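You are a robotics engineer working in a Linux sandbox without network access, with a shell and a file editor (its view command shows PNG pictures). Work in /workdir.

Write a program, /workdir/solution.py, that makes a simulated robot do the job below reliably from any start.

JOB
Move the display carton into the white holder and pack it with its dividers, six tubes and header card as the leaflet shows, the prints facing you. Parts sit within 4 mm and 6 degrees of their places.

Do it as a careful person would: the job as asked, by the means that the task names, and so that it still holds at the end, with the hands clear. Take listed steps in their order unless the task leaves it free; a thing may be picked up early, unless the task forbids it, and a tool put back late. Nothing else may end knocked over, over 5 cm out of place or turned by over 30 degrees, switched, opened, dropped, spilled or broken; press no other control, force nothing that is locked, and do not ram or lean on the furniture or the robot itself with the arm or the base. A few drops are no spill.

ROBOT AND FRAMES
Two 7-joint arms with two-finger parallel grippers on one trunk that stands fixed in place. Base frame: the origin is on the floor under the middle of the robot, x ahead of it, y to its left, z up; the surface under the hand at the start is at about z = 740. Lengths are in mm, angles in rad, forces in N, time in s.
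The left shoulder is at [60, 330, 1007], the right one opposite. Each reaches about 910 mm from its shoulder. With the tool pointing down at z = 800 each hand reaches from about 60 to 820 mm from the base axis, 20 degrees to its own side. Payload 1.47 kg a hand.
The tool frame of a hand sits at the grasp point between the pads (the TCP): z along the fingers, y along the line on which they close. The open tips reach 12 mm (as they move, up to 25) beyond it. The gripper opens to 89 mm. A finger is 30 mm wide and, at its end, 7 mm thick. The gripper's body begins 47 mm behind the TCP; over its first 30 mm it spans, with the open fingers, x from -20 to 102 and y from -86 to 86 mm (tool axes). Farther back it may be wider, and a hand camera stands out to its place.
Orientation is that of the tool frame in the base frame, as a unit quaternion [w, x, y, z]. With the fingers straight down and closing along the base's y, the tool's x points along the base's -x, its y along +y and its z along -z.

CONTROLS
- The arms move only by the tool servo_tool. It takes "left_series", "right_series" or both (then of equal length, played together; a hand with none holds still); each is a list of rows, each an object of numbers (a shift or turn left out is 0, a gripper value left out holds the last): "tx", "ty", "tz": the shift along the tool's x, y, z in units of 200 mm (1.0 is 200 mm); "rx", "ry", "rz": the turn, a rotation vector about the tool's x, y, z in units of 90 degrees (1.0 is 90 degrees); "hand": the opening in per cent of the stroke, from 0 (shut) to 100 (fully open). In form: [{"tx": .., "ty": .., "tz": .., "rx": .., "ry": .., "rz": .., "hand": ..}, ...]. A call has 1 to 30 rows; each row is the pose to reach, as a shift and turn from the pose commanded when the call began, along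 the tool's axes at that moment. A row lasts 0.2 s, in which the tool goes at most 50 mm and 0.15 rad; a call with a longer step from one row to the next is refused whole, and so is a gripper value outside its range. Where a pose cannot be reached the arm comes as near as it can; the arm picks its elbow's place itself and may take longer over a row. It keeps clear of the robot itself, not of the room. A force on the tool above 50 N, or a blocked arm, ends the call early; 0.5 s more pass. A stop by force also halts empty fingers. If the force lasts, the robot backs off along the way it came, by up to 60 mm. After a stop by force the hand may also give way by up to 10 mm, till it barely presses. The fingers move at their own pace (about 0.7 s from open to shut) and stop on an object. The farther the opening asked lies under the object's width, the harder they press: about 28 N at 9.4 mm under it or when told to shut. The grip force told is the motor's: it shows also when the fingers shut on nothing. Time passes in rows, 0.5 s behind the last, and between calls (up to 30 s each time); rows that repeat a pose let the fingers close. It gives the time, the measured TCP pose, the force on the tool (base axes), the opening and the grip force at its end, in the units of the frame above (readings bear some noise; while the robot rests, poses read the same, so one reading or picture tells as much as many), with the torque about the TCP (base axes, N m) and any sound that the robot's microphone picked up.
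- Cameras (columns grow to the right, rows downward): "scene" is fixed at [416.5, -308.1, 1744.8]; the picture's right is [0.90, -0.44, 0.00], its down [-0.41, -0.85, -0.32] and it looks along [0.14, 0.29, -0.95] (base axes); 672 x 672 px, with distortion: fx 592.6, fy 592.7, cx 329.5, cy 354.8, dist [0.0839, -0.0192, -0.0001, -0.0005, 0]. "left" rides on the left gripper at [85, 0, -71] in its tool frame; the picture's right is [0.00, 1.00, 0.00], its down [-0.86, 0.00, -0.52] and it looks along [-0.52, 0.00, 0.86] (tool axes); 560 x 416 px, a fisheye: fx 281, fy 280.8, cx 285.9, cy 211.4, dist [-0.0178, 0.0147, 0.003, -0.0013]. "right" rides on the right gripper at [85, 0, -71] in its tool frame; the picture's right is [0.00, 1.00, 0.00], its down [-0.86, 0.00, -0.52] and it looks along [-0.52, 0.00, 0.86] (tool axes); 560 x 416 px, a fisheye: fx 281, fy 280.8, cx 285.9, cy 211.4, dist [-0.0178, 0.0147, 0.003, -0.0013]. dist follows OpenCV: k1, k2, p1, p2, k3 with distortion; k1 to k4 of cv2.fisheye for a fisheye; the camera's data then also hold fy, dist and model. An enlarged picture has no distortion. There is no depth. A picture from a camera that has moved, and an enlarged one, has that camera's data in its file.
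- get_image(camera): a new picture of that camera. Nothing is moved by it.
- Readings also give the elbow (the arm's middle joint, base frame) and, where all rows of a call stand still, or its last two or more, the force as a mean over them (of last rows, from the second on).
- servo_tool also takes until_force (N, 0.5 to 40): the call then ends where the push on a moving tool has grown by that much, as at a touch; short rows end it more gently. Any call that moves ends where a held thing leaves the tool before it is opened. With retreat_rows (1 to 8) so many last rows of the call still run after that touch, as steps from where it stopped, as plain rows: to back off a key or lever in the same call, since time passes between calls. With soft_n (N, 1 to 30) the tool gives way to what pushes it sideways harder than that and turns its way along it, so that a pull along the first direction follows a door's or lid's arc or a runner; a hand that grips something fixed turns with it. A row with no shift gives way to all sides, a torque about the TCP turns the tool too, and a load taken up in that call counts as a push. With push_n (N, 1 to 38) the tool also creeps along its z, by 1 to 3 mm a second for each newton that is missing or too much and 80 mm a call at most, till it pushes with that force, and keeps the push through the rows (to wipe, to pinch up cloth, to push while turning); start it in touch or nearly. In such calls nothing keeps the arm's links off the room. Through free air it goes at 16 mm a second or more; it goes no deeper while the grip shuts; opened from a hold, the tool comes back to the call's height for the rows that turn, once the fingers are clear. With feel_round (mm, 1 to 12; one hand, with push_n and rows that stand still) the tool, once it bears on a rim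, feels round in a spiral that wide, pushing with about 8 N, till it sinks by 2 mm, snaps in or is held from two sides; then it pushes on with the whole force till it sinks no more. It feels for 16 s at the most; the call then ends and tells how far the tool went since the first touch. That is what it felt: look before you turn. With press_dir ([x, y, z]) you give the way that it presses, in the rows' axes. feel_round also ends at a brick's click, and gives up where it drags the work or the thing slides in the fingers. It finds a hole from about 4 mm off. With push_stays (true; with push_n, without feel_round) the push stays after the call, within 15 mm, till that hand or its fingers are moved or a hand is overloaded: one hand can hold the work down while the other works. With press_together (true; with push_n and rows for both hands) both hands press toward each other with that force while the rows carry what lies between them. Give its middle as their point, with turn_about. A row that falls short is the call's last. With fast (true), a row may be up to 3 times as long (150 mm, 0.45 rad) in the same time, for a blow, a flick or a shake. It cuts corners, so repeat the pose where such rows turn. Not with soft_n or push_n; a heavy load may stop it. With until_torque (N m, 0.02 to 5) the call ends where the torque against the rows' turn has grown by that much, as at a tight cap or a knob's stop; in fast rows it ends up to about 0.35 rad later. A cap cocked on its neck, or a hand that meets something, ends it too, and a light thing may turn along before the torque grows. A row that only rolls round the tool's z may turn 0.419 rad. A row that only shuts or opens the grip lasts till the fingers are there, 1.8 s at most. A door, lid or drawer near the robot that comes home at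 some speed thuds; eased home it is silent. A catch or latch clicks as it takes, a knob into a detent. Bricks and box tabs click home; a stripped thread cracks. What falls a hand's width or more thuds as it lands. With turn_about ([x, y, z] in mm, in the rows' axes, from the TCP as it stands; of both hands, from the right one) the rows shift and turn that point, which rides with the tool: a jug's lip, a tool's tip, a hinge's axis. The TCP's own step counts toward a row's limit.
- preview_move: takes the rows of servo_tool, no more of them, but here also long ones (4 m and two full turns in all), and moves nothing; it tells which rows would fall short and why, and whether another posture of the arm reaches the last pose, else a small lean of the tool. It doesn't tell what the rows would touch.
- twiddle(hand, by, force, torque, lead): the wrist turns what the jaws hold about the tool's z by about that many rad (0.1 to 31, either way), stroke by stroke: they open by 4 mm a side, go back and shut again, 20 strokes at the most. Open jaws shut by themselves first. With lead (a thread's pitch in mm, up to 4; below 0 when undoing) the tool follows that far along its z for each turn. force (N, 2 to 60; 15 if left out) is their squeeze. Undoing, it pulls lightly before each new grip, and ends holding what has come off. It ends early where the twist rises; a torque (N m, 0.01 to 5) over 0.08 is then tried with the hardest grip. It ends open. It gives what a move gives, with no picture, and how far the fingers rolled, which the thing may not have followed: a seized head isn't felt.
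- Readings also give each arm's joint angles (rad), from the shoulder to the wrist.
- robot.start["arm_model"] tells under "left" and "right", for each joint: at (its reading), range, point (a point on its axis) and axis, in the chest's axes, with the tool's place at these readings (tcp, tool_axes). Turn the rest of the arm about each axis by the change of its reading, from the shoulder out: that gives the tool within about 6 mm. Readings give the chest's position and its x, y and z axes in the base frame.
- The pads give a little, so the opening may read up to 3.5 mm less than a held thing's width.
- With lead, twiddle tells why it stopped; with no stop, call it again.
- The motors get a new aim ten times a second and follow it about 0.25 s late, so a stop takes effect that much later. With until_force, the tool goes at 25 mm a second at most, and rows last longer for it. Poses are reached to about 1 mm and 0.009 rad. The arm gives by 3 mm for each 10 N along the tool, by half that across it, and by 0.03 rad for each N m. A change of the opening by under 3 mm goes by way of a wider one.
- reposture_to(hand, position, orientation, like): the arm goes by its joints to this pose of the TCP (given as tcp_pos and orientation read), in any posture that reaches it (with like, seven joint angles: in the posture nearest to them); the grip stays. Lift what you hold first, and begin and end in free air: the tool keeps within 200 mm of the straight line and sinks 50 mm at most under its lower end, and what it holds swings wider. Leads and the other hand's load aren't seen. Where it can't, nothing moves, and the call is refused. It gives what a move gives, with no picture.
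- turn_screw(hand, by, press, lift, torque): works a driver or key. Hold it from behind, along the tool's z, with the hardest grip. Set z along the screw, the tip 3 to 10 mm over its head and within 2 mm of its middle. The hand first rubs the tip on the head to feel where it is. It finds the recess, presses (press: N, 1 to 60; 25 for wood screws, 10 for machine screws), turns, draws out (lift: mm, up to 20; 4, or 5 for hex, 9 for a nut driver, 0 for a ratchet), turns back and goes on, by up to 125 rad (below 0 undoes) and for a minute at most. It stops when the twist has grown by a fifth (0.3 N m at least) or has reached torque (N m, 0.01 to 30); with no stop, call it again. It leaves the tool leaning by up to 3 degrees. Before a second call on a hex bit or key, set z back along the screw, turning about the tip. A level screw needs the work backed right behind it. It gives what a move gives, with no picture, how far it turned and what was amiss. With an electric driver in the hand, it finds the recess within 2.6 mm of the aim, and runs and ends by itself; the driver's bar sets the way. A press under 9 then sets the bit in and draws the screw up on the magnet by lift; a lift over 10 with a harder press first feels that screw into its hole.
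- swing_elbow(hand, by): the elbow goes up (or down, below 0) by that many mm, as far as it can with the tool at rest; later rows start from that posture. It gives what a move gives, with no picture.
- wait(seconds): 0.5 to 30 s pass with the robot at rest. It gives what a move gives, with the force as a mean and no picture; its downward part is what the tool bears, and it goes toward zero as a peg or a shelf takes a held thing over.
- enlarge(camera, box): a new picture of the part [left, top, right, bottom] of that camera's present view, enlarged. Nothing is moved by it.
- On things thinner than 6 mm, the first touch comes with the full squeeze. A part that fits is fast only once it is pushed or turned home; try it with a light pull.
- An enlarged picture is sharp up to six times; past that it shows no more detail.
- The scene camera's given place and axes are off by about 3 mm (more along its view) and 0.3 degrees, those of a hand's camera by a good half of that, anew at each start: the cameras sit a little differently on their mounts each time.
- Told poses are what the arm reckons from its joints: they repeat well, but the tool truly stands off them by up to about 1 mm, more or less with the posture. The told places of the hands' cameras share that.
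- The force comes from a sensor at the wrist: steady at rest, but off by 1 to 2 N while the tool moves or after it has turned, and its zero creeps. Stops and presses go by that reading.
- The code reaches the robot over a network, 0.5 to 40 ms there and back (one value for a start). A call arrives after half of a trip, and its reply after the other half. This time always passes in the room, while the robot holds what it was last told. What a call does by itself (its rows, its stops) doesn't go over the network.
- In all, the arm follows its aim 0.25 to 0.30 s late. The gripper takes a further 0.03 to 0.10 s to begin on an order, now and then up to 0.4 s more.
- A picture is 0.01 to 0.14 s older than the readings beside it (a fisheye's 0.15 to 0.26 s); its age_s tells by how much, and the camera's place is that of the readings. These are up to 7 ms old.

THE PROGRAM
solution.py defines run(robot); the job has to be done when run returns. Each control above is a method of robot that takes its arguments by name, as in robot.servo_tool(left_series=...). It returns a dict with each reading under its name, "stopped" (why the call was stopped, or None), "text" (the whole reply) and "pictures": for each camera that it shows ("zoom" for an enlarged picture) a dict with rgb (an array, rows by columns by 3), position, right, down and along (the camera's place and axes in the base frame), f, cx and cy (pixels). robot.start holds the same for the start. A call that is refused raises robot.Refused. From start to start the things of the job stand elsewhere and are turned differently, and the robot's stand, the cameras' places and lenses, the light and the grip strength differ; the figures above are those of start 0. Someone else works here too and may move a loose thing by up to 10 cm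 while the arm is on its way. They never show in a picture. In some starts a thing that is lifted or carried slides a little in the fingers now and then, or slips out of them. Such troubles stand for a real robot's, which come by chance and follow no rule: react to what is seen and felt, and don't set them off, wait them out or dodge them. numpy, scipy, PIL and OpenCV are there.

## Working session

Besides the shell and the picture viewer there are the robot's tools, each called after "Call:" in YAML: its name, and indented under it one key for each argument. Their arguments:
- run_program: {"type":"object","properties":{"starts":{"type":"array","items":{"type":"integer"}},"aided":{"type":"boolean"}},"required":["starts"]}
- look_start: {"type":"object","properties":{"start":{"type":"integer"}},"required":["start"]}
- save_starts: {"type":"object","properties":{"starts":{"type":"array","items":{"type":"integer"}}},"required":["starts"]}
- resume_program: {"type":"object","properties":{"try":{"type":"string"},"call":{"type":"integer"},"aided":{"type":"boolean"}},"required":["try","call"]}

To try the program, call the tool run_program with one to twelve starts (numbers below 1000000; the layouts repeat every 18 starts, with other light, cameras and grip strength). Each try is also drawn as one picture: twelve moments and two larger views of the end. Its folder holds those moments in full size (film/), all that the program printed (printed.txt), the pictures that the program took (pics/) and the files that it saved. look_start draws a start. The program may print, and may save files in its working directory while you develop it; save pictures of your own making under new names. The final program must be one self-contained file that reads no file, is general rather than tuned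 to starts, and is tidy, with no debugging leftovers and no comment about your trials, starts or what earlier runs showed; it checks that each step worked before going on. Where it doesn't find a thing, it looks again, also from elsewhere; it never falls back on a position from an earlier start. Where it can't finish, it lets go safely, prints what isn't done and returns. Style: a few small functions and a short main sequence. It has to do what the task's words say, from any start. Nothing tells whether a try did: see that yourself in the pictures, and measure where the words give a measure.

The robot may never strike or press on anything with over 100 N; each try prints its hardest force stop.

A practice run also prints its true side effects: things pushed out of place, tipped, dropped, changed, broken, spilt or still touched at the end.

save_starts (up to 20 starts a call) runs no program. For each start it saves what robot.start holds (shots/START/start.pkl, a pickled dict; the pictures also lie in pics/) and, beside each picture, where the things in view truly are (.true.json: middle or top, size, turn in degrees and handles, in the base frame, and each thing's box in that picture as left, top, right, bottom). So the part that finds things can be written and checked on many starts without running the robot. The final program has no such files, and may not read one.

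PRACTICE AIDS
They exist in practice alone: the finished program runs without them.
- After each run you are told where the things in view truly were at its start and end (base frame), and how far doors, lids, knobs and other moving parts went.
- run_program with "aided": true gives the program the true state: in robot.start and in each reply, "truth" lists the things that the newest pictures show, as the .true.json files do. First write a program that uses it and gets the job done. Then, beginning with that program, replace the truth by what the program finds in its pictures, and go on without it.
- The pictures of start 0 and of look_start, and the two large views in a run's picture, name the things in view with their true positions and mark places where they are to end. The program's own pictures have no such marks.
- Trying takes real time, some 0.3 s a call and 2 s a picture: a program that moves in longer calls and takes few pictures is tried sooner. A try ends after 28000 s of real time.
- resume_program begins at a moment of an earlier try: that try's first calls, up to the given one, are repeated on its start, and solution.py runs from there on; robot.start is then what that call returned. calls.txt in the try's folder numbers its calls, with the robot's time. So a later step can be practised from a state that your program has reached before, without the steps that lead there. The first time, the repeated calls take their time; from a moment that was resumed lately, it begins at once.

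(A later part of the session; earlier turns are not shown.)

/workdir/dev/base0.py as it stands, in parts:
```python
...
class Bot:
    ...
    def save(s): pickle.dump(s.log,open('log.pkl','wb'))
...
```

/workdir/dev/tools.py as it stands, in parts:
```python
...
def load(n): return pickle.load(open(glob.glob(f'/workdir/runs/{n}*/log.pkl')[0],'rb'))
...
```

Call:
run_program:
  starts: [412,401,402,403,404,405,406,407,408,409,410,411]

```text
start 412: the program ran to its end; ended at 643 s after 368 calls; force stops 0; side effects: none; picture: runs/027_start412/film.png
truly, at the start (base frame, mm): display carton middle [470.0, 255.0, 773.0], turned -85.0 degrees; long divider middle [700.0, 170.0, 770.0], turned -90.0 degrees; short divider middle [648.0, 216.0, 770.0], turned -90.0 degrees; short divider middle [648.0, 124.0, 770.0], turned -90.0 degrees; display tube middle [426.0, -153.0, 799.0], turned -62.0 degrees; display tube middle [475.0, -383.0, 799.0], turned 165.0 degrees; display tube middle [748.0, -330.0, 799.0], turned -174.0 degrees; display tube middle [658.0, -130.0, 805.0], turned 120.0 degrees; display tube middle [381.0, -422.0, 799.0], turned -64.0 degrees; display tube middle [739.0, -219.0, 799.0], turned 38.0 degrees; header card middle [753.0, 170.0, 831.0], turned -90.0 degrees
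truly, at the end (base frame, mm): display carton middle [607.0, -100.0, 779.0], turned -90.0 degrees; long divider middle [605.0, -100.0, 773.0], turned -90.0 degrees; short divider middle [605.0, -124.0, 773.0], turned 0.0 degrees; short divider middle [605.0, -75.0, 773.0], turned 0.0 degrees; display tube middle [585.0, -51.0, 808.0], turned 90.0 degrees; display tube middle [626.0, -51.0, 808.0], turned -90.0 degrees; display tube middle [585.0, -100.0, 808.0], turned -90.0 degrees; display tube middle [626.0, -100.0, 808.0], turned 90.0 degrees; display tube middle [626.0, -150.0, 808.0], turned 90.0 degrees; display tube middle [586.0, -149.0, 808.0], turned 90.0 degrees; header card middle [650.0, -99.0, 834.0], turned -90.0 degrees
The display is packed.

start 401: the program ran to its end; ended at 662 s after 367 calls; force stops 0; side effects: none; picture: runs/027_start401/film.png
truly, at the start (base frame, mm): display carton middle [355.0, 185.0, 773.0], turned 65.0 degrees; long divider middle [700.0, 320.0, 770.0], turned -90.0 degrees; short divider middle [648.0, 366.0, 770.0], turned -90.0 degrees; short divider middle [648.0, 274.0, 770.0], turned -90.0 degrees; display tube middle [454.0, -36.0, 799.0], turned -23.0 degrees; display tube middle [668.0, -333.0, 805.0], turned 25.0 degrees; display tube middle [674.0, 76.0, 805.0], turned 95.0 degrees; display tube middle [470.0, -145.0, 799.0], turned 34.0 degrees; display tube middle [470.0, 46.0, 799.0], turned -60.0 degrees; display tube middle [726.0, -54.0, 799.0], turned 180.0 degrees; header card middle [753.0, 320.0, 831.0], turned -90.0 degrees
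truly, at the end (base frame, mm): display carton middle [607.0, 50.0, 779.0], turned -90.0 degrees; long divider middle [605.0, 50.0, 773.0], turned -90.0 degrees; short divider middle [605.0, 25.0, 773.0], turned -180.0 degrees; short divider middle [605.0, 75.0, 773.0], turned 0.0 degrees; display tube middle [626.0, 99.0, 808.0], turned -90.0 degrees; display tube middle [585.0, 99.0, 808.0], turned 90.0 degrees; display tube middle [626.0, 50.0, 808.0], turned 90.0 degrees; display tube middle [584.0, 49.0, 808.0], turned 90.0 degrees; display tube middle [626.0, 2.0, 808.0], turned -90.0 degrees; display tube middle [585.0, 1.0, 808.0], turned -90.0 degrees; header card middle [651.0, 51.0, 834.0], turned -90.0 degrees
The display is packed.

start 402: the program ran to its end; ended at 877 s after 486 calls; force stops 0; side effects: none; picture: runs/027_start402/film.png
truly, at the start (base frame, mm): display carton middle [444.0, 307.0, 773.0], turned 152.0 degrees; long divider middle [700.0, 270.0, 770.0], turned -90.0 degrees; short divider middle [648.0, 316.0, 770.0], turned -90.0 degrees; short divider middle [648.0, 224.0, 770.0], turned -90.0 degrees; display tube middle [443.0, 9.0, 799.0], turned -140.0 degrees; display tube middle [485.0, -293.0, 799.0], turned -111.0 degrees; display tube middle [539.0, 33.0, 805.0], turned -178.0 degrees; display tube middle [755.0, -247.0, 799.0], turned -126.0 degrees; display tube middle [744.0, -63.0, 749.0], turned -94.0 degrees; display tube middle [459.0, -71.0, 799.0], turned 59.0 degrees; header card middle [753.0, 270.0, 831.0], turned -90.0 degrees
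truly, at the end (base frame, mm): display carton middle [608.0, 0.0, 779.0], turned -90.0 degrees; long divider middle [607.0, 0.0, 773.0], turned -90.0 degrees; short divider middle [606.0, -25.0, 773.0], turned 0.0 degrees; short divider middle [606.0, 24.0, 773.0], turned 1.0 degrees; display tube middle [627.0, 49.0, 808.0], turned 90.0 degrees; display tube middle [586.0, 49.0, 808.0], turned -90.0 degrees; display tube middle [586.0, 0.0, 808.0], turned 90.0 degrees; display tube middle [627.0, 0.0, 808.0], turned -90.0 degrees; display tube middle [586.0, -49.0, 808.0], turned -90.0 degrees; display tube middle [627.0, -49.0, 808.0], turned 90.0 degrees; header card middle [650.0, 0.0, 834.0], turned -90.0 degrees
green tube: stopped (left hand): the held thing left the tool; the commanded pose is now the measured one
pink tube: stopped (right hand): the held thing left the tool; the commanded pose is now the measured one
The display is packed.

start 403: the program ran to its end; ended at 898 s after 511 calls; force stops 0; side effects: none; picture: runs/027_start403/film.png
truly, at the start (base frame, mm): display carton middle [486.0, 142.0, 773.0], turned 153.0 degrees; long divider middle [700.0, 220.0, 770.0], turned -90.0 degrees; short divider middle [648.0, 266.0, 770.0], turned -90.0 degrees; short divider middle [648.0, 174.0, 770.0], turned -90.0 degrees; display tube middle [774.0, -109.0, 749.0], turned -87.0 degrees; display tube middle [486.0, -91.0, 799.0], turned -3.0 degrees; display tube middle [767.0, -364.0, 749.0], turned 91.0 degrees; display tube middle [485.0, -326.0, 749.0], turned 77.0 degrees; display tube middle [571.0, -84.0, 805.0], turned -4.0 degrees; display tube middle [467.0, -382.0, 799.0], turned -30.0 degrees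; header card middle [753.0, 220.0, 831.0], turned -90.0 degrees
truly, at the end (base frame, mm): display carton middle [607.0, -50.0, 779.0], turned -90.0 degrees; long divider middle [605.0, -50.0, 773.0], turned -90.0 degrees; short divider middle [605.0, -74.0, 773.0], turned 0.0 degrees; short divider middle [606.0, -25.0, 773.0], turned 0.0 degrees; display tube middle [585.0, 0.0, 808.0], turned -90.0 degrees; display tube middle [626.0, -1.0, 808.0], turned 90.0 degrees; display tube middle [626.0, -49.0, 808.0], turned 90.0 degrees; display tube middle [585.0, -50.0, 808.0], turned -90.0 degrees; display tube middle [586.0, -99.0, 808.0], turned 90.0 degrees; display tube middle [626.0, -99.0, 808.0], turned 90.0 degrees; header card middle [651.0, -50.0, 834.0], turned -90.0 degrees
green tube: stopped (right hand): the held thing left the tool; the commanded pose is now the measured one
The display is packed.

start 404: the program ran to its end; ended at 1016 s after 558 calls; force stops 0; side effects: none; picture: runs/027_start404/film.png
truly, at the start (base frame, mm): display carton middle [463.0, 79.0, 773.0], turned 52.0 degrees; long divider middle [700.0, 120.0, 770.0], turned -90.0 degrees; short divider middle [648.0, 166.0, 770.0], turned -90.0 degrees; short divider middle [648.0, 74.0, 770.0], turned -90.0 degrees; display tube middle [404.0, -158.0, 799.0], turned -173.0 degrees; display tube middle [528.0, -410.0, 799.0], turned 127.0 degrees; display tube middle [588.0, -83.0, 805.0], turned 118.0 degrees; display tube middle [641.0, -583.0, 799.0], turned -179.0 degrees; display tube middle [608.0, -216.0, 805.0], turned -148.0 degrees; display tube middle [733.0, -190.0, 799.0], turned 122.0 degrees; header card middle [753.0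, 120.0, 831.0], turned -90.0 degrees; leaflet middle [915.0, -155.0, 873.0], turned -85.0 degrees
truly, at the end (base frame, mm): display carton middle [608.0, -150.0, 779.0], turned -90.0 degrees; long divider middle [606.0, -150.0, 773.0], turned 90.0 degrees; short divider middle [606.0, -174.0, 773.0], turned 0.0 degrees; short divider middle [606.0, -126.0, 773.0], turned 180.0 degrees; display tube middle [627.0, -102.0, 808.0], turned -90.0 degrees; display tube middle [586.0, -101.0, 808.0], turned -90.0 degrees; display tube middle [627.0, -150.0, 808.0], turned 90.0 degrees; display tube middle [587.0, -150.0, 808.0], turned -90.0 degrees; display tube middle [627.0, -200.0, 808.0], turned -90.0 degrees; display tube middle [586.0, -199.0, 808.0], turned -90.0 degrees; header card middle [649.0, -150.0, 834.0], turned -90.0 degrees
long divider: stopped (left hand): the held thing left the tool; the commanded pose is now the measured one
short divider: stopped (left hand): the held thing left the tool; the commanded pose is now the measured one
The display is packed.

start 405: the program ran to its end; ended at 641 s after 361 calls; force stops 0; side effects: none; picture: runs/027_start405/film.png
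truly, at the start (base frame, mm): display carton middle [365.0, 105.0, 773.0], turned 29.0 degrees; long divider middle [700.0, 270.0, 770.0], turned -90.0 degrees; short divider middle [648.0, 316.0, 770.0], turned -90.0 degrees; short divider middle [648.0, 224.0, 770.0], turned -90.0 degrees; display tube middle [760.0, -37.0, 799.0], turned 178.0 degrees; display tube middle [424.0, -175.0, 799.0], turned 19.0 degrees; display tube middle [745.0, -116.0, 799.0], turned 167.0 degrees; display tube middle [475.0, -334.0, 799.0], turned 77.0 degrees; display tube middle [724.0, -381.0, 799.0], turned 31.0 degrees; display tube middle [443.0, -88.0, 799.0], turned 70.0 degrees; header card middle [753.0, 270.0, 831.0], turned -90.0 degrees
truly, at the end (base frame, mm): display carton middle [608.0, -1.0, 779.0], turned -90.0 degrees; long divider middle [606.0, -1.0, 773.0], turned -90.0 degrees; short divider middle [605.0, -25.0, 773.0], turned 0.0 degrees; short divider middle [606.0, 24.0, 773.0], turned 0.0 degrees; display tube middle [585.0, 48.0, 808.0], turned -90.0 degrees; display tube middle [626.0, 48.0, 808.0], turned 90.0 degrees; display tube middle [586.0, -1.0, 808.0], turned -90.0 degrees; display tube middle [627.0, -1.0, 808.0], turned 90.0 degrees; display tube middle [585.0, -50.0, 808.0], turned 90.0 degrees; display tube middle [627.0, -50.0, 808.0], turned 90.0 degrees; header card middle [649.0, 0.0, 834.0], turned -90.0 degrees
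The display is packed.

start 406: the program ran to its end; ended at 932 s after 486 calls; force stops 0; side effects: none; picture: runs/027_start406/film.png
truly, at the start (base frame, mm): display carton middle [425.0, 144.0, 773.0], turned -146.0 degrees; long divider middle [700.0, 220.0, 770.0], turned -90.0 degrees; short divider middle [648.0, 266.0, 770.0], turned -90.0 degrees; short divider middle [648.0, 174.0, 770.0], turned -90.0 degrees; display tube middle [774.0, -123.0, 749.0], turned -8.0 degrees; display tube middle [776.0, -362.0, 799.0], turned 32.0 degrees; display tube middle [438.0, -51.0, 799.0], turned -145.0 degrees; display tube middle [562.0, -144.0, 805.0], turned -71.0 degrees; display tube middle [595.0, -42.0, 805.0], turned 36.0 degrees; display tube middle [652.0, -487.0, 799.0], turned -54.0 degrees; header card middle [753.0, 220.0, 831.0], turned -90.0 degrees
truly, at the end (base frame, mm): display carton middle [607.0, -50.0, 779.0], turned -90.0 degrees; long divider middle [606.0, -50.0, 773.0], turned -90.0 degrees; short divider middle [606.0, -75.0, 773.0], turned 0.0 degrees; short divider middle [606.0, -26.0, 773.0], turned 0.0 degrees; display tube middle [585.0, -2.0, 808.0], turned 90.0 degrees; display tube middle [626.0, -2.0, 808.0], turned 90.0 degrees; display tube middle [626.0, -51.0, 808.0], turned -90.0 degrees; display tube middle [585.0, -51.0, 808.0], turned 90.0 degrees; display tube middle [586.0, -100.0, 808.0], turned 90.0 degrees; display tube middle [626.0, -100.0, 808.0], turned 90.0 degrees; header card middle [649.0, -51.0, 834.0], turned -90.0 degrees
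carton: stopped in row 10 (right hand): the held thing left the tool; the commanded pose is now the measured one
The display is packed.

start 407: the program ran to its end; ended at 682 s after 396 calls; force stops 0; side effects: none; picture: runs/027_start407/film.png
truly, at the start (base frame, mm): display carton middle [483.0, 214.0, 773.0], turned -6.0 degrees; long divider middle [700.0, 170.0, 770.0], turned -90.0 degrees; short divider middle [648.0, 216.0, 770.0], turned -90.0 degrees; short divider middle [648.0, 124.0, 770.0], turned -90.0 degrees; display tube middle [460.0, -21.0, 799.0], turned 10.0 degrees; display tube middle [756.0, -208.0, 799.0], turned 22.0 degrees; display tube middle [437.0, -199.0, 799.0], turned 87.0 degrees; display tube middle [708.0, -523.0, 799.0], turned 95.0 degrees; display tube middle [465.0, -413.0, 749.0], turned 94.0 degrees; display tube middle [513.0, -274.0, 799.0], turned -6.0 degrees; header card middle [753.0, 170.0, 831.0], turned -90.0 degrees
truly, at the end (base frame, mm): display carton middle [607.0, -100.0, 779.0], turned -90.0 degrees; long divider middle [605.0, -100.0, 773.0], turned -90.0 degrees; short divider middle [606.0, -124.0, 773.0], turned 0.0 degrees; short divider middle [605.0, -76.0, 773.0], turned 0.0 degrees; display tube middle [626.0, -51.0, 808.0], turned 90.0 degrees; display tube middle [585.0, -51.0, 808.0], turned -90.0 degrees; display tube middle [626.0, -100.0, 808.0], turned 90.0 degrees; display tube middle [586.0, -100.0, 808.0], turned -90.0 degrees; display tube middle [585.0, -149.0, 808.0], turned -90.0 degrees; display tube middle [627.0, -150.0, 808.0], turned 90.0 degrees; header card middle [649.0, -100.0, 834.0], turned -90.0 degrees
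carton: the fingers missed the carton
The display is packed.

start 408: the program ran to its end; ended at 1062 s after 269 calls; force stops 0; side effects: display carton on the floor; picture: runs/027_start408/film.png
truly, at the start (base frame, mm): display carton middle [444.0, 168.0, 773.0], turned -148.0 degrees; long divider middle [700.0, 120.0, 770.0], turned -90.0 degrees; short divider middle [648.0, 166.0, 770.0], turned -90.0 degrees; short divider middle [648.0, 74.0, 770.0], turned -90.0 degrees; display tube middle [655.0, -141.0, 805.0], turned 4.0 degrees; display tube middle [746.0, -378.0, 799.0], turned -97.0 degrees; display tube middle [590.0, -112.0, 805.0], turned 141.0 degrees; display tube middle [600.0, -217.0, 805.0], turned -47.0 degrees; display tube middle [489.0, -447.0, 799.0], turned -20.0 degrees; display tube middle [472.0, -326.0, 799.0], turned -117.0 degrees; header card middle [753.0, 120.0, 831.0], turned -90.0 degrees
truly, at the end (base frame, mm): long divider middle [700.0, 120.0, 770.0], turned -90.0 degrees; short divider middle [648.0, 166.0, 770.0], turned -90.0 degrees; short divider middle [648.0, 74.0, 770.0], turned -90.0 degrees; display tube middle [655.0, -141.0, 805.0], turned 4.0 degrees; display tube middle [746.0, -378.0, 799.0], turned -97.0 degrees; display tube middle [590.0, -112.0, 805.0], turned 141.0 degrees; display tube middle [600.0, -217.0, 805.0], turned -47.0 degrees; display tube middle [489.0, -447.0, 799.0], turned -20.0 degrees; display tube middle [472.0, -326.0, 799.0], turned -117.0 degrees; header card middle [753.0, 120.0, 831.0], turned -90.0 degrees
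carton: stopped (left hand): the held thing left the tool; the commanded pose is now the measured one
carton: the carton is not where it was put
carton: no way to get at the carton
carton: no way to get at the carton
carton: no way to get at the carton
carton: no way to get at the carton
carton: no way to get at the carton
carton: no way to get at the carton
Not done: carton, long divider, short divider, short divider, cream tube, green tube, pink tube, cream tube, green tube, pink tube, header card

start 409: the program ran to its end; ended at 753 s after 416 calls; force stops 0; side effects: none; picture: runs/027_start409/film.png
truly, at the start (base frame, mm): display carton middle [459.0, 73.0, 773.0], turned -12.0 degrees; long divider middle [700.0, 120.0, 770.0], turned -90.0 degrees; short divider middle [648.0, 166.0, 770.0], turned -90.0 degrees; short divider middle [648.0, 74.0, 770.0], turned -90.0 degrees; display tube middle [736.0, -159.0, 799.0], turned 13.0 degrees; display tube middle [677.0, -250.0, 805.0], turned -155.0 degrees; display tube middle [489.0, -392.0, 799.0], turned -11.0 degrees; display tube middle [656.0, -584.0, 799.0], turned 97.0 degrees; display tube middle [785.0, -425.0, 799.0], turned 10.0 degrees; display tube middle [613.0, -112.0, 805.0], turned -34.0 degrees; header card middle [753.0, 120.0, 831.0], turned -90.0 degrees
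truly, at the end (base frame, mm): display carton middle [608.0, -150.0, 779.0], turned -90.0 degrees; long divider middle [606.0, -150.0, 773.0], turned -90.0 degrees; short divider middle [605.0, -175.0, 773.0], turned 0.0 degrees; short divider middle [606.0, -125.0, 773.0], turned -179.0 degrees; display tube middle [626.0, -101.0, 808.0], turned 90.0 degrees; display tube middle [586.0, -101.0, 808.0], turned -90.0 degrees; display tube middle [626.0, -150.0, 808.0], turned 90.0 degrees; display tube middle [585.0, -149.0, 808.0], turned -90.0 degrees; display tube middle [586.0, -198.0, 808.0], turned 91.0 degrees; display tube middle [627.0, -198.0, 808.0], turned 90.0 degrees; header card middle [650.0, -149.0, 834.0], turned -90.0 degrees
carton: stopped (right hand): the held thing left the tool; the commanded pose is now the measured one
The display is packed.

start 410: the program ran to its end; ended at 867 s after 495 calls; force stops 0; side effects: none; picture: runs/027_start410/film.png
truly, at the start (base frame, mm): display carton middle [502.0, 342.0, 773.0], turned 66.0 degrees; long divider middle [750.0, 270.0, 770.0], turned -90.0 degrees; short divider middle [698.0, 316.0, 770.0], turned -90.0 degrees; short divider middle [698.0, 224.0, 770.0], turned -90.0 degrees; display tube middle [634.0, -200.0, 805.0], turned -124.0 degrees; display tube middle [818.0, 4.0, 799.0], turned -51.0 degrees; display tube middle [672.0, -169.0, 767.0], turned -163.0 degrees; display tube middle [776.0, -376.0, 799.0], turned -5.0 degrees; display tube middle [730.0, -104.0, 805.0], turned -8.0 degrees; display tube middle [501.0, -15.0, 799.0], turned 59.0 degrees; header card middle [803.0, 270.0, 831.0], turned -90.0 degrees
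truly, at the end (base frame, mm): display carton middle [658.0, 0.0, 779.0], turned -90.0 degrees; long divider middle [656.0, 0.0, 773.0], turned -90.0 degrees; short divider middle [656.0, -24.0, 773.0], turned 0.0 degrees; short divider middle [656.0, 24.0, 773.0], turned 0.0 degrees; display tube middle [676.0, 48.0, 808.0], turned -90.0 degrees; display tube middle [636.0, 48.0, 808.0], turned -90.0 degrees; display tube middle [635.0, 0.0, 808.0], turned 90.0 degrees; display tube middle [677.0, 0.0, 808.0], turned 90.0 degrees; display tube middle [636.0, -49.0, 808.0], turned 90.0 degrees; display tube middle [677.0, -49.0, 808.0], turned 90.0 degrees; header card middle [700.0, 2.0, 834.0], turned -90.0 degrees
carton: stopped (left hand): the held thing left the tool; the commanded pose is now the measured one
green tube: stopped (right hand): the held thing left the tool; the commanded pose is now the measured one
The display is packed.

start 411: the program ran to its end; ended at 1224 s after 700 calls; force stops 0; side effects: none; picture: runs/027_start411/film.png
truly, at the start (base frame, mm): display carton middle [534.0, 381.0, 773.0], turned -147.0 degrees; long divider middle [750.0, 270.0, 770.0], turned -90.0 degrees; short divider middle [698.0, 316.0, 770.0], turned -90.0 degrees; short divider middle [698.0, 224.0, 770.0], turned -90.0 degrees; display tube middle [599.0, 194.0, 749.0], turned -172.0 degrees; display tube middle [780.0, -11.0, 799.0], turned 12.0 degrees; display tube middle [545.0, -89.0, 799.0], turned 32.0 degrees; display tube middle [657.0, -101.0, 768.0], turned -151.0 degrees; display tube middle [662.0, -470.0, 749.0], turned 4.0 degrees; display tube middle [500.0, -293.0, 799.0], turned -73.0 degrees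; header card middle [803.0, 270.0, 831.0], turned -90.0 degrees
truly, at the end (base frame, mm): display carton middle [658.0, 0.0, 779.0], turned -90.0 degrees; long divider middle [656.0, 0.0, 773.0], turned -90.0 degrees; short divider middle [656.0, 24.0, 773.0], turned -180.0 degrees; short divider middle [656.0, -24.0, 773.0], turned -180.0 degrees; display tube middle [636.0, 49.0, 808.0], turned 90.0 degrees; display tube middle [677.0, 50.0, 808.0], turned 90.0 degrees; display tube middle [677.0, 0.0, 808.0], turned 90.0 degrees; display tube middle [636.0, 0.0, 808.0], turned 90.0 degrees; display tube middle [636.0, -49.0, 808.0], turned -90.0 degrees; display tube middle [677.0, -49.0, 808.0], turned 90.0 degrees; header card middle [701.0, 1.0, 834.0], turned -89.0 degrees
carton: stopped in row 10 (left hand): the held thing left the tool; the commanded pose is now the measured one
short divider: stopped in row 10 (left hand): the held thing left the tool; the commanded pose is now the measured one
short divider: stopped in row 4 (left hand): the held thing left the tool; the commanded pose is now the measured one
short divider: stopped (left hand): the held thing left the tool; the commanded pose is now the measured one
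header card: the header card does not go in
The display is packed.
```

View /workdir/runs/027_start408/film.png

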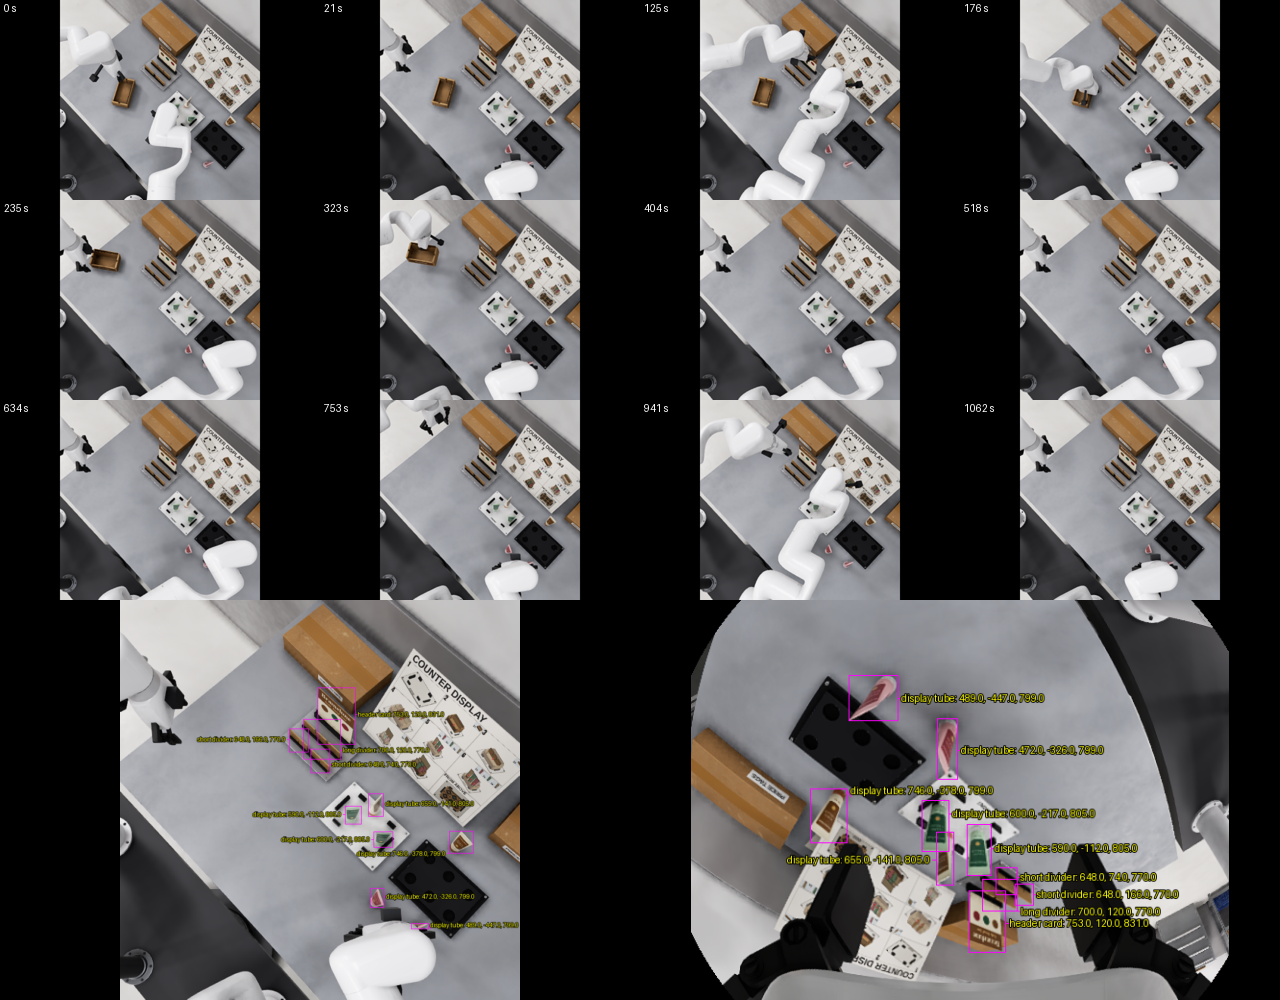

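```bash
cd /workdir/runs/027_start408; ls; ls film | tr '\n' ' '; sed -n '28,125p' calls.txt | cut -c1-150 | awk '{printf "%s | ", $0} NR%3==0{print ""}' | cut -c1-260; ls pics | grep png | tr '\n' ' ' | cut -c1-900
```

```text
calls.txt
film
film.png
pics
printed.txt
solution.py
00_0s.png 01_21s.png 02_125s.png 03_176s.png 04_235s.png 05_323s.png 06_404s.png 07_518s.png 08_634s.png 09_753s.png 10_941s.png 11_1062s.png 28 94.5 s wait | 29 94.5 s get_image | 30 94.5 s get_image | 
31 125.5 s wait | 32 125.5 s enlarge | 33 125.5 s enlarge | 
34 158.2 s reposture_to | 35 160.3 s servo_tool | 36 162.9 s reposture_to | 
37 165.4 s reposture_to | 38 166.3 s reposture_to | 39 167.3 s wait | 
40 167.3 s enlarge | 41 167.4 s enlarge | 42 170.0 s wait | 
43 170.0 s get_image | 44 170.0 s get_image | 45 171.0 s servo_tool | 
46 174.9 s servo_tool | 47 176.3 s servo_tool | 48 178.8 s servo_tool | 
49 179.8 s reposture_to | 50 182.5 s reposture_to | 51 183.6 s servo_tool | 
52 186.2 s servo_tool | 53 188.3 s reposture_to | 54 189.8 s servo_tool | 
55 192.7 s reposture_to | 56 193.7 s wait | 57 193.7 s get_image | 
58 193.8 s get_image | 59 194.8 s wait | 60 194.8 s enlarge | 
61 197.8 s reposture_to | 62 200.7 s reposture_to | 63 201.7 s wait | 
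64 201.7 s get_image | 65 201.7 s get_image | 66 202.7 s wait | 
67 202.7 s enlarge | 68 234.7 s reposture_to | 69 236.0 s reposture_to | 
70 237.8 s reposture_to | 71 238.8 s wait | 72 238.8 s get_image | 
73 238.8 s get_image | 74 270.2 s reposture_to | 75 272.3 s reposture_to | 
76 273.3 s wait | 77 273.3 s get_image | 78 273.3 s get_image | 
79 306.1 s reposture_to | 80 307.4 s servo_tool | 81 310.4 s reposture_to | 
82 311.2 s reposture_to | 83 312.2 s wait | 84 312.2 s enlarge | 
85 312.2 s enlarge | 86 314.5 s wait | 87 314.5 s get_image | 
88 314.5 s get_image | 89 315.5 s servo_tool | 90 319.4 s servo_tool | 
91 320.7 s servo_tool | 92 323.2 s servo_tool | 93 324.2 s reposture_to | 
94 326.2 s reposture_to | 95 327.9 s reposture_to | 96 328.9 s wait | 
97 328.9 s enlarge | 98 328.9 s enlarge | 99 331.5 s servo_tool | 
100 332.5 s wait | 101 332.5 s enlarge | 102 332.6 s enlarge | 
103 335.1 s servo_tool | 104 341.6 s servo_tool | 105 342.7 s servo_tool | 
106 345.2 s servo_tool | 107 346.2 s wait | 108 346.2 s enlarge | 
109 346.3 s enlarge | 110 355.9 s servo_tool | 111 357.8 s reposture_to | 
112 359.3 s servo_tool | 113 362.2 s reposture_to | 114 363.2 s wait | 
115 363.2 s get_image | 116 363.2 s get_image | 117 364.3 s wait | 
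118 364.3 s enlarge | 119 367.3 s reposture_to | 120 370.1 s reposture_to | 
121 371.2 s wait | 122 371.2 s get_image | 123 371.2 s get_image | 
124 372.2 s wait | 125 372.2 s enlarge | 
000_left.png 000_right.png 000_scene.png 006_left.png 007_right.png 010_zoom.png 014_zoom.png 021_left.png 022_right.png 028_left.png 029_right.png 034_left.png 035_right.png 038_zoom.png 039_zoom.png 048_zoom.png 049_zoom.png 051_left.png 052_right.png 067_left.png 068_right.png 070_zoom.png 075_left.png 076_right.png 078_zoom.png 084_left.png 085_right.png 090_left.png 091_right.png 098_zoom.png 099_zoom.png 101_left.png 102_right.png 112_zoom.png 113_zoom.png 116_zoom.png 117_zoom.png 124_zoom.png 125_zoom.png 132_left.png 133_right.png 135_zoom.png 139_left.png 140_right.png 142_zoom.png 148_left.png 149_right.png 154_left.png 155_right.png 161_left.png 162_right.png 164_zoom.png 168_left.png 169_right.png 171_zoom.png 177_left.png 178_right.png 183_left.png 184_right.png 190_left.png 191_right.png 193_zoom.png 197_left.png 198_right.png 200_zoom.png 206_left.png 207_right.png 212_le
```

```bash
cd /workdir; ls runs | tail -15; cmp solution.py old/final_1.py && echo same; ls runs/027_start408 runs/027_start408/pics | head -150; cat runs/027_start408/printed.txt
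```

```text
026_start320
026_start321
026_start322
027_start401
027_start402
027_start403
027_start404
027_start405
027_start406
027_start407
027_start408
027_start409
027_start410
027_start411
027_start412
same
runs/027_start408:
calls.txt
film
film.png
pics
printed.txt
solution.py

runs/027_start408/pics:
000_left.json
000_left.png
000_right.json
000_right.png
000_scene.json
000_scene.png
006_left.json
006_left.png
007_right.json
007_right.png
010_zoom.json
010_zoom.png
014_zoom.json
014_zoom.png
021_left.json
021_left.png
022_right.json
022_right.png
028_left.json
028_left.png
029_right.json
029_right.png
034_left.json
034_left.png
035_right.json
035_right.png
038_zoom.json
038_zoom.png
039_zoom.json
039_zoom.png
048_zoom.json
048_zoom.png
049_zoom.json
049_zoom.png
051_left.json
051_left.png
052_right.json
052_right.png
067_left.json
067_left.png
068_right.json
068_right.png
070_zoom.json
070_zoom.png
075_left.json
075_left.png
076_right.json
076_right.png
078_zoom.json
078_zoom.png
084_left.json
084_left.png
085_right.json
085_right.png
090_left.json
090_left.png
091_right.json
091_right.png
098_zoom.json
098_zoom.png
099_zoom.json
099_zoom.png
101_left.json
101_left.png
102_right.json
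102_right.png
112_zoom.json
112_zoom.png
113_zoom.json
113_zoom.png
116_zoom.json
116_zoom.png
117_zoom.json
117_zoom.png
124_zoom.json
124_zoom.png
125_zoom.json
125_zoom.png
132_left.json
132_left.png
133_right.json
133_right.png
135_zoom.json
135_zoom.png
139_left.json
139_left.png
140_right.json
140_right.png
142_zoom.json
142_zoom.png
148_left.json
148_left.png
149_right.json
149_right.png
154_left.json
154_left.png
155_right.json
155_right.png
161_left.json
161_left.png
162_right.json
162_right.png
164_zoom.json
164_zoom.png
168_left.json
168_left.png
169_right.json
169_right.png
171_zoom.json
171_zoom.png
177_left.json
177_left.png
178_right.json
178_right.png
183_left.json
183_left.png
184_right.json
184_right.png
190_left.json
190_left.png
191_right.json
191_right.png
193_zoom.json
193_zoom.png
197_left.json
197_left.png
198_right.json
198_right.png
200_zoom.json
200_zoom.png
206_left.json
206_left.png
207_right.json
207_right.png
212_left.json
212_left.png
213_right.json
213_right.png
219_left.json
219_left.png
220_right.json
carton: stopped (left hand): the held thing left the tool; the commanded pose is now the measured one
carton: the carton is not where it was put
carton: no way to get at the carton
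carton: no way to get at the carton
carton: no way to get at the carton
carton: no way to get at the carton
carton: no way to get at the carton
carton: no way to get at the carton
Not done: carton, long divider, short divider, short divider, cream tube, green tube, pink tube, cream tube, green tube, pink tube, header card
```

```bash
cd /workdir; sed -n 60,135p runs/027_start408/calls.txt | cut -c1-260
```

```text
60 194.8 s enlarge
61 197.8 s reposture_to
62 200.7 s reposture_to
63 201.7 s wait
64 201.7 s get_image
65 201.7 s get_image
66 202.7 s wait
67 202.7 s enlarge
68 234.7 s reposture_to
69 236.0 s reposture_to
70 237.8 s reposture_to
71 238.8 s wait
72 238.8 s get_image
73 238.8 s get_image
74 270.2 s reposture_to
75 272.3 s reposture_to
76 273.3 s wait
77 273.3 s get_image
78 273.3 s get_image
79 306.1 s reposture_to
80 307.4 s servo_tool
81 310.4 s reposture_to
82 311.2 s reposture_to
83 312.2 s wait
84 312.2 s enlarge
85 312.2 s enlarge
86 314.5 s wait
87 314.5 s get_image
88 314.5 s get_image
89 315.5 s servo_tool
90 319.4 s servo_tool
91 320.7 s servo_tool
92 323.2 s servo_tool
93 324.2 s reposture_to
94 326.2 s reposture_to
95 327.9 s reposture_to
96 328.9 s wait
97 328.9 s enlarge
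98 328.9 s enlarge
99 331.5 s servo_tool
100 332.5 s wait
101 332.5 s enlarge
102 332.6 s enlarge
103 335.1 s servo_tool
104 341.6 s servo_tool
105 342.7 s servo_tool
106 345.2 s servo_tool
107 346.2 s wait
108 346.2 s enlarge
109 346.3 s enlarge
110 355.9 s servo_tool
111 357.8 s reposture_to
112 359.3 s servo_tool
113 362.2 s reposture_to
114 363.2 s wait
115 363.2 s get_image
116 363.2 s get_image
117 364.3 s wait
118 364.3 s enlarge
119 367.3 s reposture_to
120 370.1 s reposture_to
121 371.2 s wait
122 371.2 s get_image
123 371.2 s get_image
124 372.2 s wait
125 372.2 s enlarge
126 403.6 s reposture_to
127 404.8 s reposture_to
128 406.8 s reposture_to
129 407.8 s wait
130 407.8 s get_image
131 407.8 s get_image
132 439.1 s reposture_to
133 440.5 s reposture_to
134 441.5 s wait
135 441.5 s get_image
```

```bash
cd /workdir; python3 - <<'E'
from PIL import Image, ImageDraw
import json
d='runs/027_start408/pics/'
names=['070_zoom','078_zoom','098_zoom','099_zoom','101_left','112_zoom','113_zoom','116_zoom','117_zoom','124_zoom','125_zoom','135_zoom']
W=420
M=Image.new('RGB',(W*4,W*3))
for i,n in enumerate(names):
    im=Image.open(d+n+'.png').convert('RGB'); im.thumbnail((W,W))
    ImageDraw.Draw(im).text((5,5),n,fill=(255,0,0))
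    M.paste(im,((i%4)*W,(i//4)*W))
    j=json.load(open(d+n+'.json')); print(n,j.get('position'),j.get('along'))
M.save('/tmp/m408.png')
E
```

```text
070_zoom [531.4, 199.2, 1279.6] [0.0585, -0.0023, -0.9983]
078_zoom [320.0, -448.8, 1149.7] [0.4417, 0.4948, -0.7484]
098_zoom [606.5, 324.8, 926.4] [-0.3973, 0.5577, -0.7288]
099_zoom [319.2, -449.2, 1150.2] [0.441, 0.4902, -0.7518]
101_left [606.5, 324.8, 926.3] [-0.3974, 0.5577, -0.7287]
112_zoom [578.9, 610.7, 935.1] [-0.6796, 0.0052, -0.7336]
113_zoom [319.4, -448.7, 1150.2] [0.441, 0.4901, -0.7518]
116_zoom [580.6, 610.5, 939.4] [-0.6976, 0.0055, -0.7164]
117_zoom [319.4, -448.7, 1150.2] [0.4409, 0.4902, -0.7518]
124_zoom [580.7, 610.0, 939.2] [-0.698, 0.0053, -0.7161]
125_zoom [319.4, -448.7, 1150.3] [0.441, 0.4902, -0.7518]
135_zoom [531.2, 198.9, 1280.0] [0.0622, 0.001, -0.9981]
```

View /tmp/m408.png

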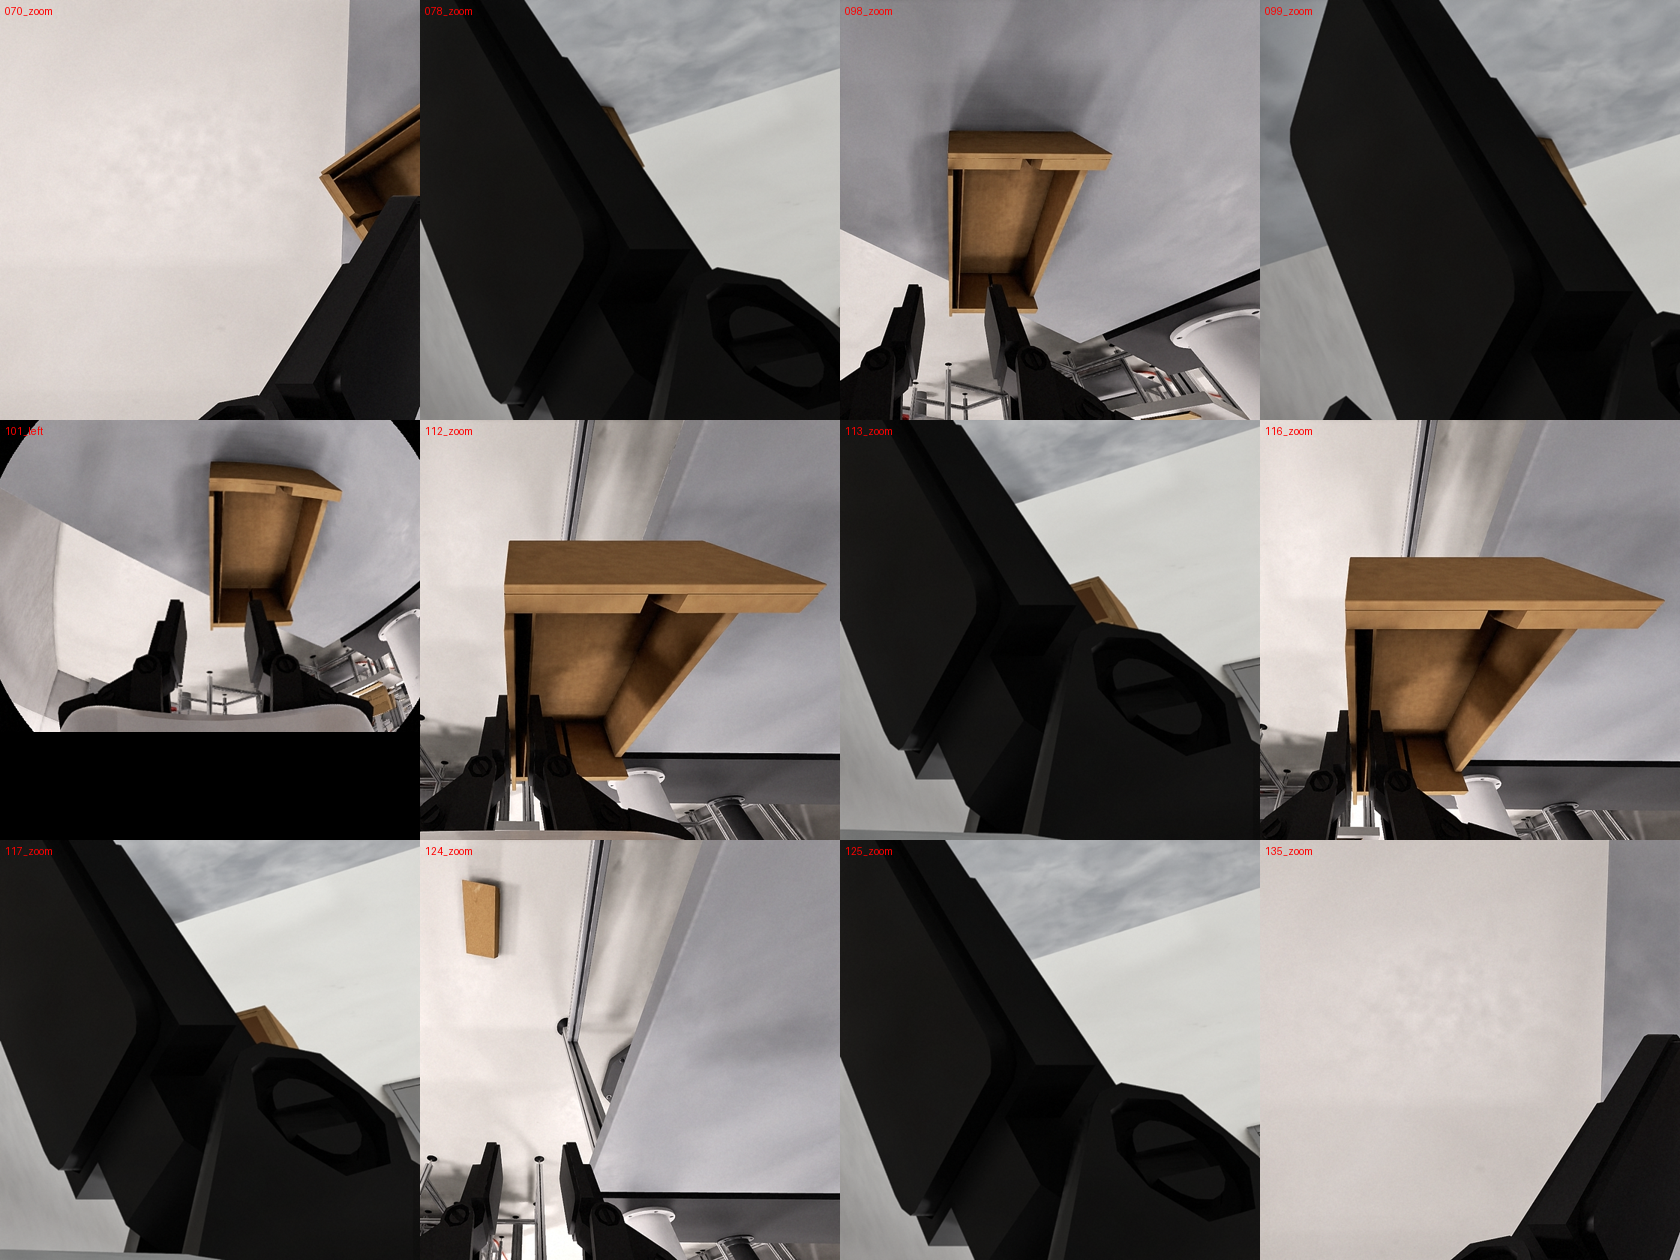

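```bash
cd /workdir; ls src; wc -l src/*; cat mk.sh; grep -n "^def \|^class \|    def " solution.py
```

```text
p1_geom.py
p2_vision.py
p3_arm.py
p4_plan.py
p5_job.py
  288 src/p1_geom.py
  308 src/p2_vision.py
  231 src/p3_arm.py
  179 src/p4_plan.py
  658 src/p5_job.py
 1664 total
#!/bin/bash
cd /workdir; if [ "$1" = final ]; then cat src/p*.py > solution.py; else cat src/p*.py dev/hook.py > solution.py; fi; python -c "import ast;ast.parse(open('/workdir/solution.py').read())" && wc -l solution.py
26:def pose(shift=(0, 0, 0), rx=0, ry=0, rz=0):
33:def frame(position, axes):
39:def lifted(place, height):
45:def backed(tool, length):
49:def nudged(poses, steps, pivot):
58:def carried(poses, points):
62:def turn_between(start, end):
67:def distance(a, b, pivot=(0, 0, 0)):
72:def unit(vectors):
76:def prism(outline, axis, low, high):
80:def circle(radius, corners=24):
85:def box(xs, ys, zs):
89:def both(points, axis=1):
93:class Shape:
96:    def __init__(self, *groups):
106:    def wrapped(self):
110:    def surface(self):
127:    def edges(self):
141:class Body:
142:    def __init__(self, shape, place, name="robot"):
147:    def middle(self):
151:class Solids:
154:    def __init__(self, bodies):
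162:    def cast(self, origin, rays):
181:    def packed(self):
186:    def gaps(self, other):
188:        def beyond(a, b):
199:def tube_shape(body, label, cap):
200:    def ring(z, thick, wide, pointed, angles, coat=0.0):
213:def card(outline):
217:def holder_shape():
218:    def block(face):
225:def rack_shape():
231:def carton_shape():
241:def header_shape():
272:def fingertip(gap):
278:def gripper_shape(gap):
309:def tones(rgb):
313:def saturated(tone):
318:def slopes_of(image, blur):
323:def eighth(heading):
328:def gaps_by_heading(edges, heading):
334:class View(Body):
337:    def __init__(self, picture, tool, mount, grey, robot_bodies):
350:    def camera(self):
354:    def eye(self):
357:    def sight(self, body):
360:    def radius_at(self, angle):
365:    def project(self, points):
371:    def inside(self, pixels):
375:    def nearest(self, pixels):
378:    def bench_tone(self):
390:    def membership(self):
402:    def render(self, solids):
416:    def stray_colours(self, others):
423:    def stray_edges(self, others, focus):
443:    def match_edges(self, body, others, reach):
467:    def colour_change(self, lines, colours):
475:    def steepest(self, pixels, along, across, colours, reach):
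495:class Match(namedtuple("Match", "view body points targets across strength scale")):
496:    def misses(self):
502:def fit_edges(bodies, views, others, free, reach=2.5):
507:    def misses(steps):
530:def agreement(bodies, views):
544:def colour_scores(shape, poses, evidence, count):
559:def edge_scores(shape, poses, evidence, count):
572:def search(body, starts, spread, views, others, by_edges):
575:    def scores(count):
601:class Mishap(Exception):
605:class Refusal(Mishap):
609:def limb(*joints):
615:class Arm:
618:    def __init__(self, robot, side, readings):
635:    def tool(self):
640:    def set_right(self, tool):
646:    def joints(self):
650:    def gap(self):
654:    def squeezes(self):
658:    def holds(self):
661:    def links(self, joints):
668:    def tool_at(self, joints):
671:    def solve(self, target, guess=None):
687:    def converge(self, target, joints):
702:    def bodies(self, joints=None, gap=None, tool=None):
711:    def climb(self, joints, height):
722:    def route(self, end, obstacles, load):
724:        def gaps_at(joints):
749:    def call(self, control, **arguments):
757:    def drive(self, target, control, **arguments):
764:    def travel(self, target, obstacles, load=None):
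777:    def swing(self, joints, tool):
789:    def slide(self, target, step=20, **forces):
798:    def open_to(self, gap):
803:    def look(self, robot_bodies, focus=None, radius=0):
820:    def station(self, eye, focus, upside_down):
845:class Plan(namedtuple("Plan", "cost part take leave")):
849:    def blockers(self):
853:def by_cost(entry):
857:def signed(*values):
861:def seating_grips(points, width, depth, openings, leans, rolls=(0,), rise=HOVER):
873:def lifting_grips(points, ways, width, depth, opening, cost=0):
883:def pinching_grips(ys, zs, width):
896:def dragging_grips(point):
932:def kind(part):
936:def has_room(grip, tool, solids):
942:def jams(grip, tool, solids):
944:    def room(gap):
950:def rate(arm, grip, part, tool, ends, solids, movable=()):
971:def drag_ends(part, obstacles):
981:def meeting(giving, taking, part, obstacles):
1043:def upright(thing):
1047:def strewn(rests, xs, ys, turn, count):
1053:def tumbled(thing, count):
1060:def slipped(part, tool, count):
1068:def turned_over(place, part, axis):
1072:def edge_on(thing, views):
1078:def twins(thing, views):
1089:class Job:
1092:    def __init__(self, robot):
1099:    def holder(self):
1103:    def rack(self):
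1106:    def named(self, name):
1109:    def others(self, *these):
1112:    def loose(self, *names):
1116:    def at_holder(self, part):
1119:    def free_slots(self, card):
1124:    def partner(self, arm):
1127:    def travel(self, arm, target, load=None):
1132:    def look(self, focus=None, radius=0):
1140:    def look_from(self, station):
1146:    def calibrate_on_fingers(self, arm):
1153:    def calibrate_on_fixtures(self, views):
1160:    def fitted(self, thing, start, views, play):
1173:    def settled(self, thing):
1183:    def astray(self, thing):
1189:    def locate(self, thing, views, guesses, decoys=(), least=1.0, enough=1.25):
1213:    def confirm(self, thing, views, play, least=1.0):
1218:    def guesses(self, thing):
1236:    def take_stock(self, views, names=INVENTORY):
1246:    def forget_moved(self, views, least):
1254:    def find_all(self, views, names=INVENTORY):
1262:    def first_survey(self):
1276:    def views_round(self, fixtures):
1284:    def survey(self, doubted=None):
1291:    def views_at(self, fixture, focus, radius=140):
1308:    def views_of(self, part):
1315:    def measure(self, part):
1320:    def measure_held(self, arm, part):
1337:    def seat_poses(self, number):
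1343:    def misfit(self, part, number):
1348:    def free_spots(self, part):
1363:    def steps(self, arm, part, grips, places=None, keep=()):
1381:    def plans_by_one_hand(self, arm, part, places, keep, grips=None):
1386:    def plans_by_two_hands(self, arm, part, places, keep):
1392:    def plan(self, parts, places, keep=()):
1405:    def plan_aside(self, part, keep=()):
1412:    def plan_drag(self, card, places):
1423:    def crowd(self, number):
1432:    def next_move(self, number):
1452:    def perch(self, arm):
1456:    def reach_for(self, step, part):
1460:    def approach(self, step, part):
1471:    def grasp(self, step, part):
1484:    def carry(self, arm, part, place):
1488:    def meet(self, take, leave, part, places):
1498:    def hand_over(self, plan, places):
1515:    def line_up(self, arm, part, aim):
1528:    def set_in(self, step, part, aim):
1547:    def put_away(self, step, part, origin):
1555:    def transfer(self, plan, number):
1559:        def places():
1563:        def aim():
1577:    def drag(self, plan):
1587:    def accept(self, part, number):
1593:    def move(self, plan, number):
1607:    def let_go(self):
1621:    def fill(self, number):
1637:    def inspect(self):
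1645:    def withdraw(self):
1652:def run(robot):
```

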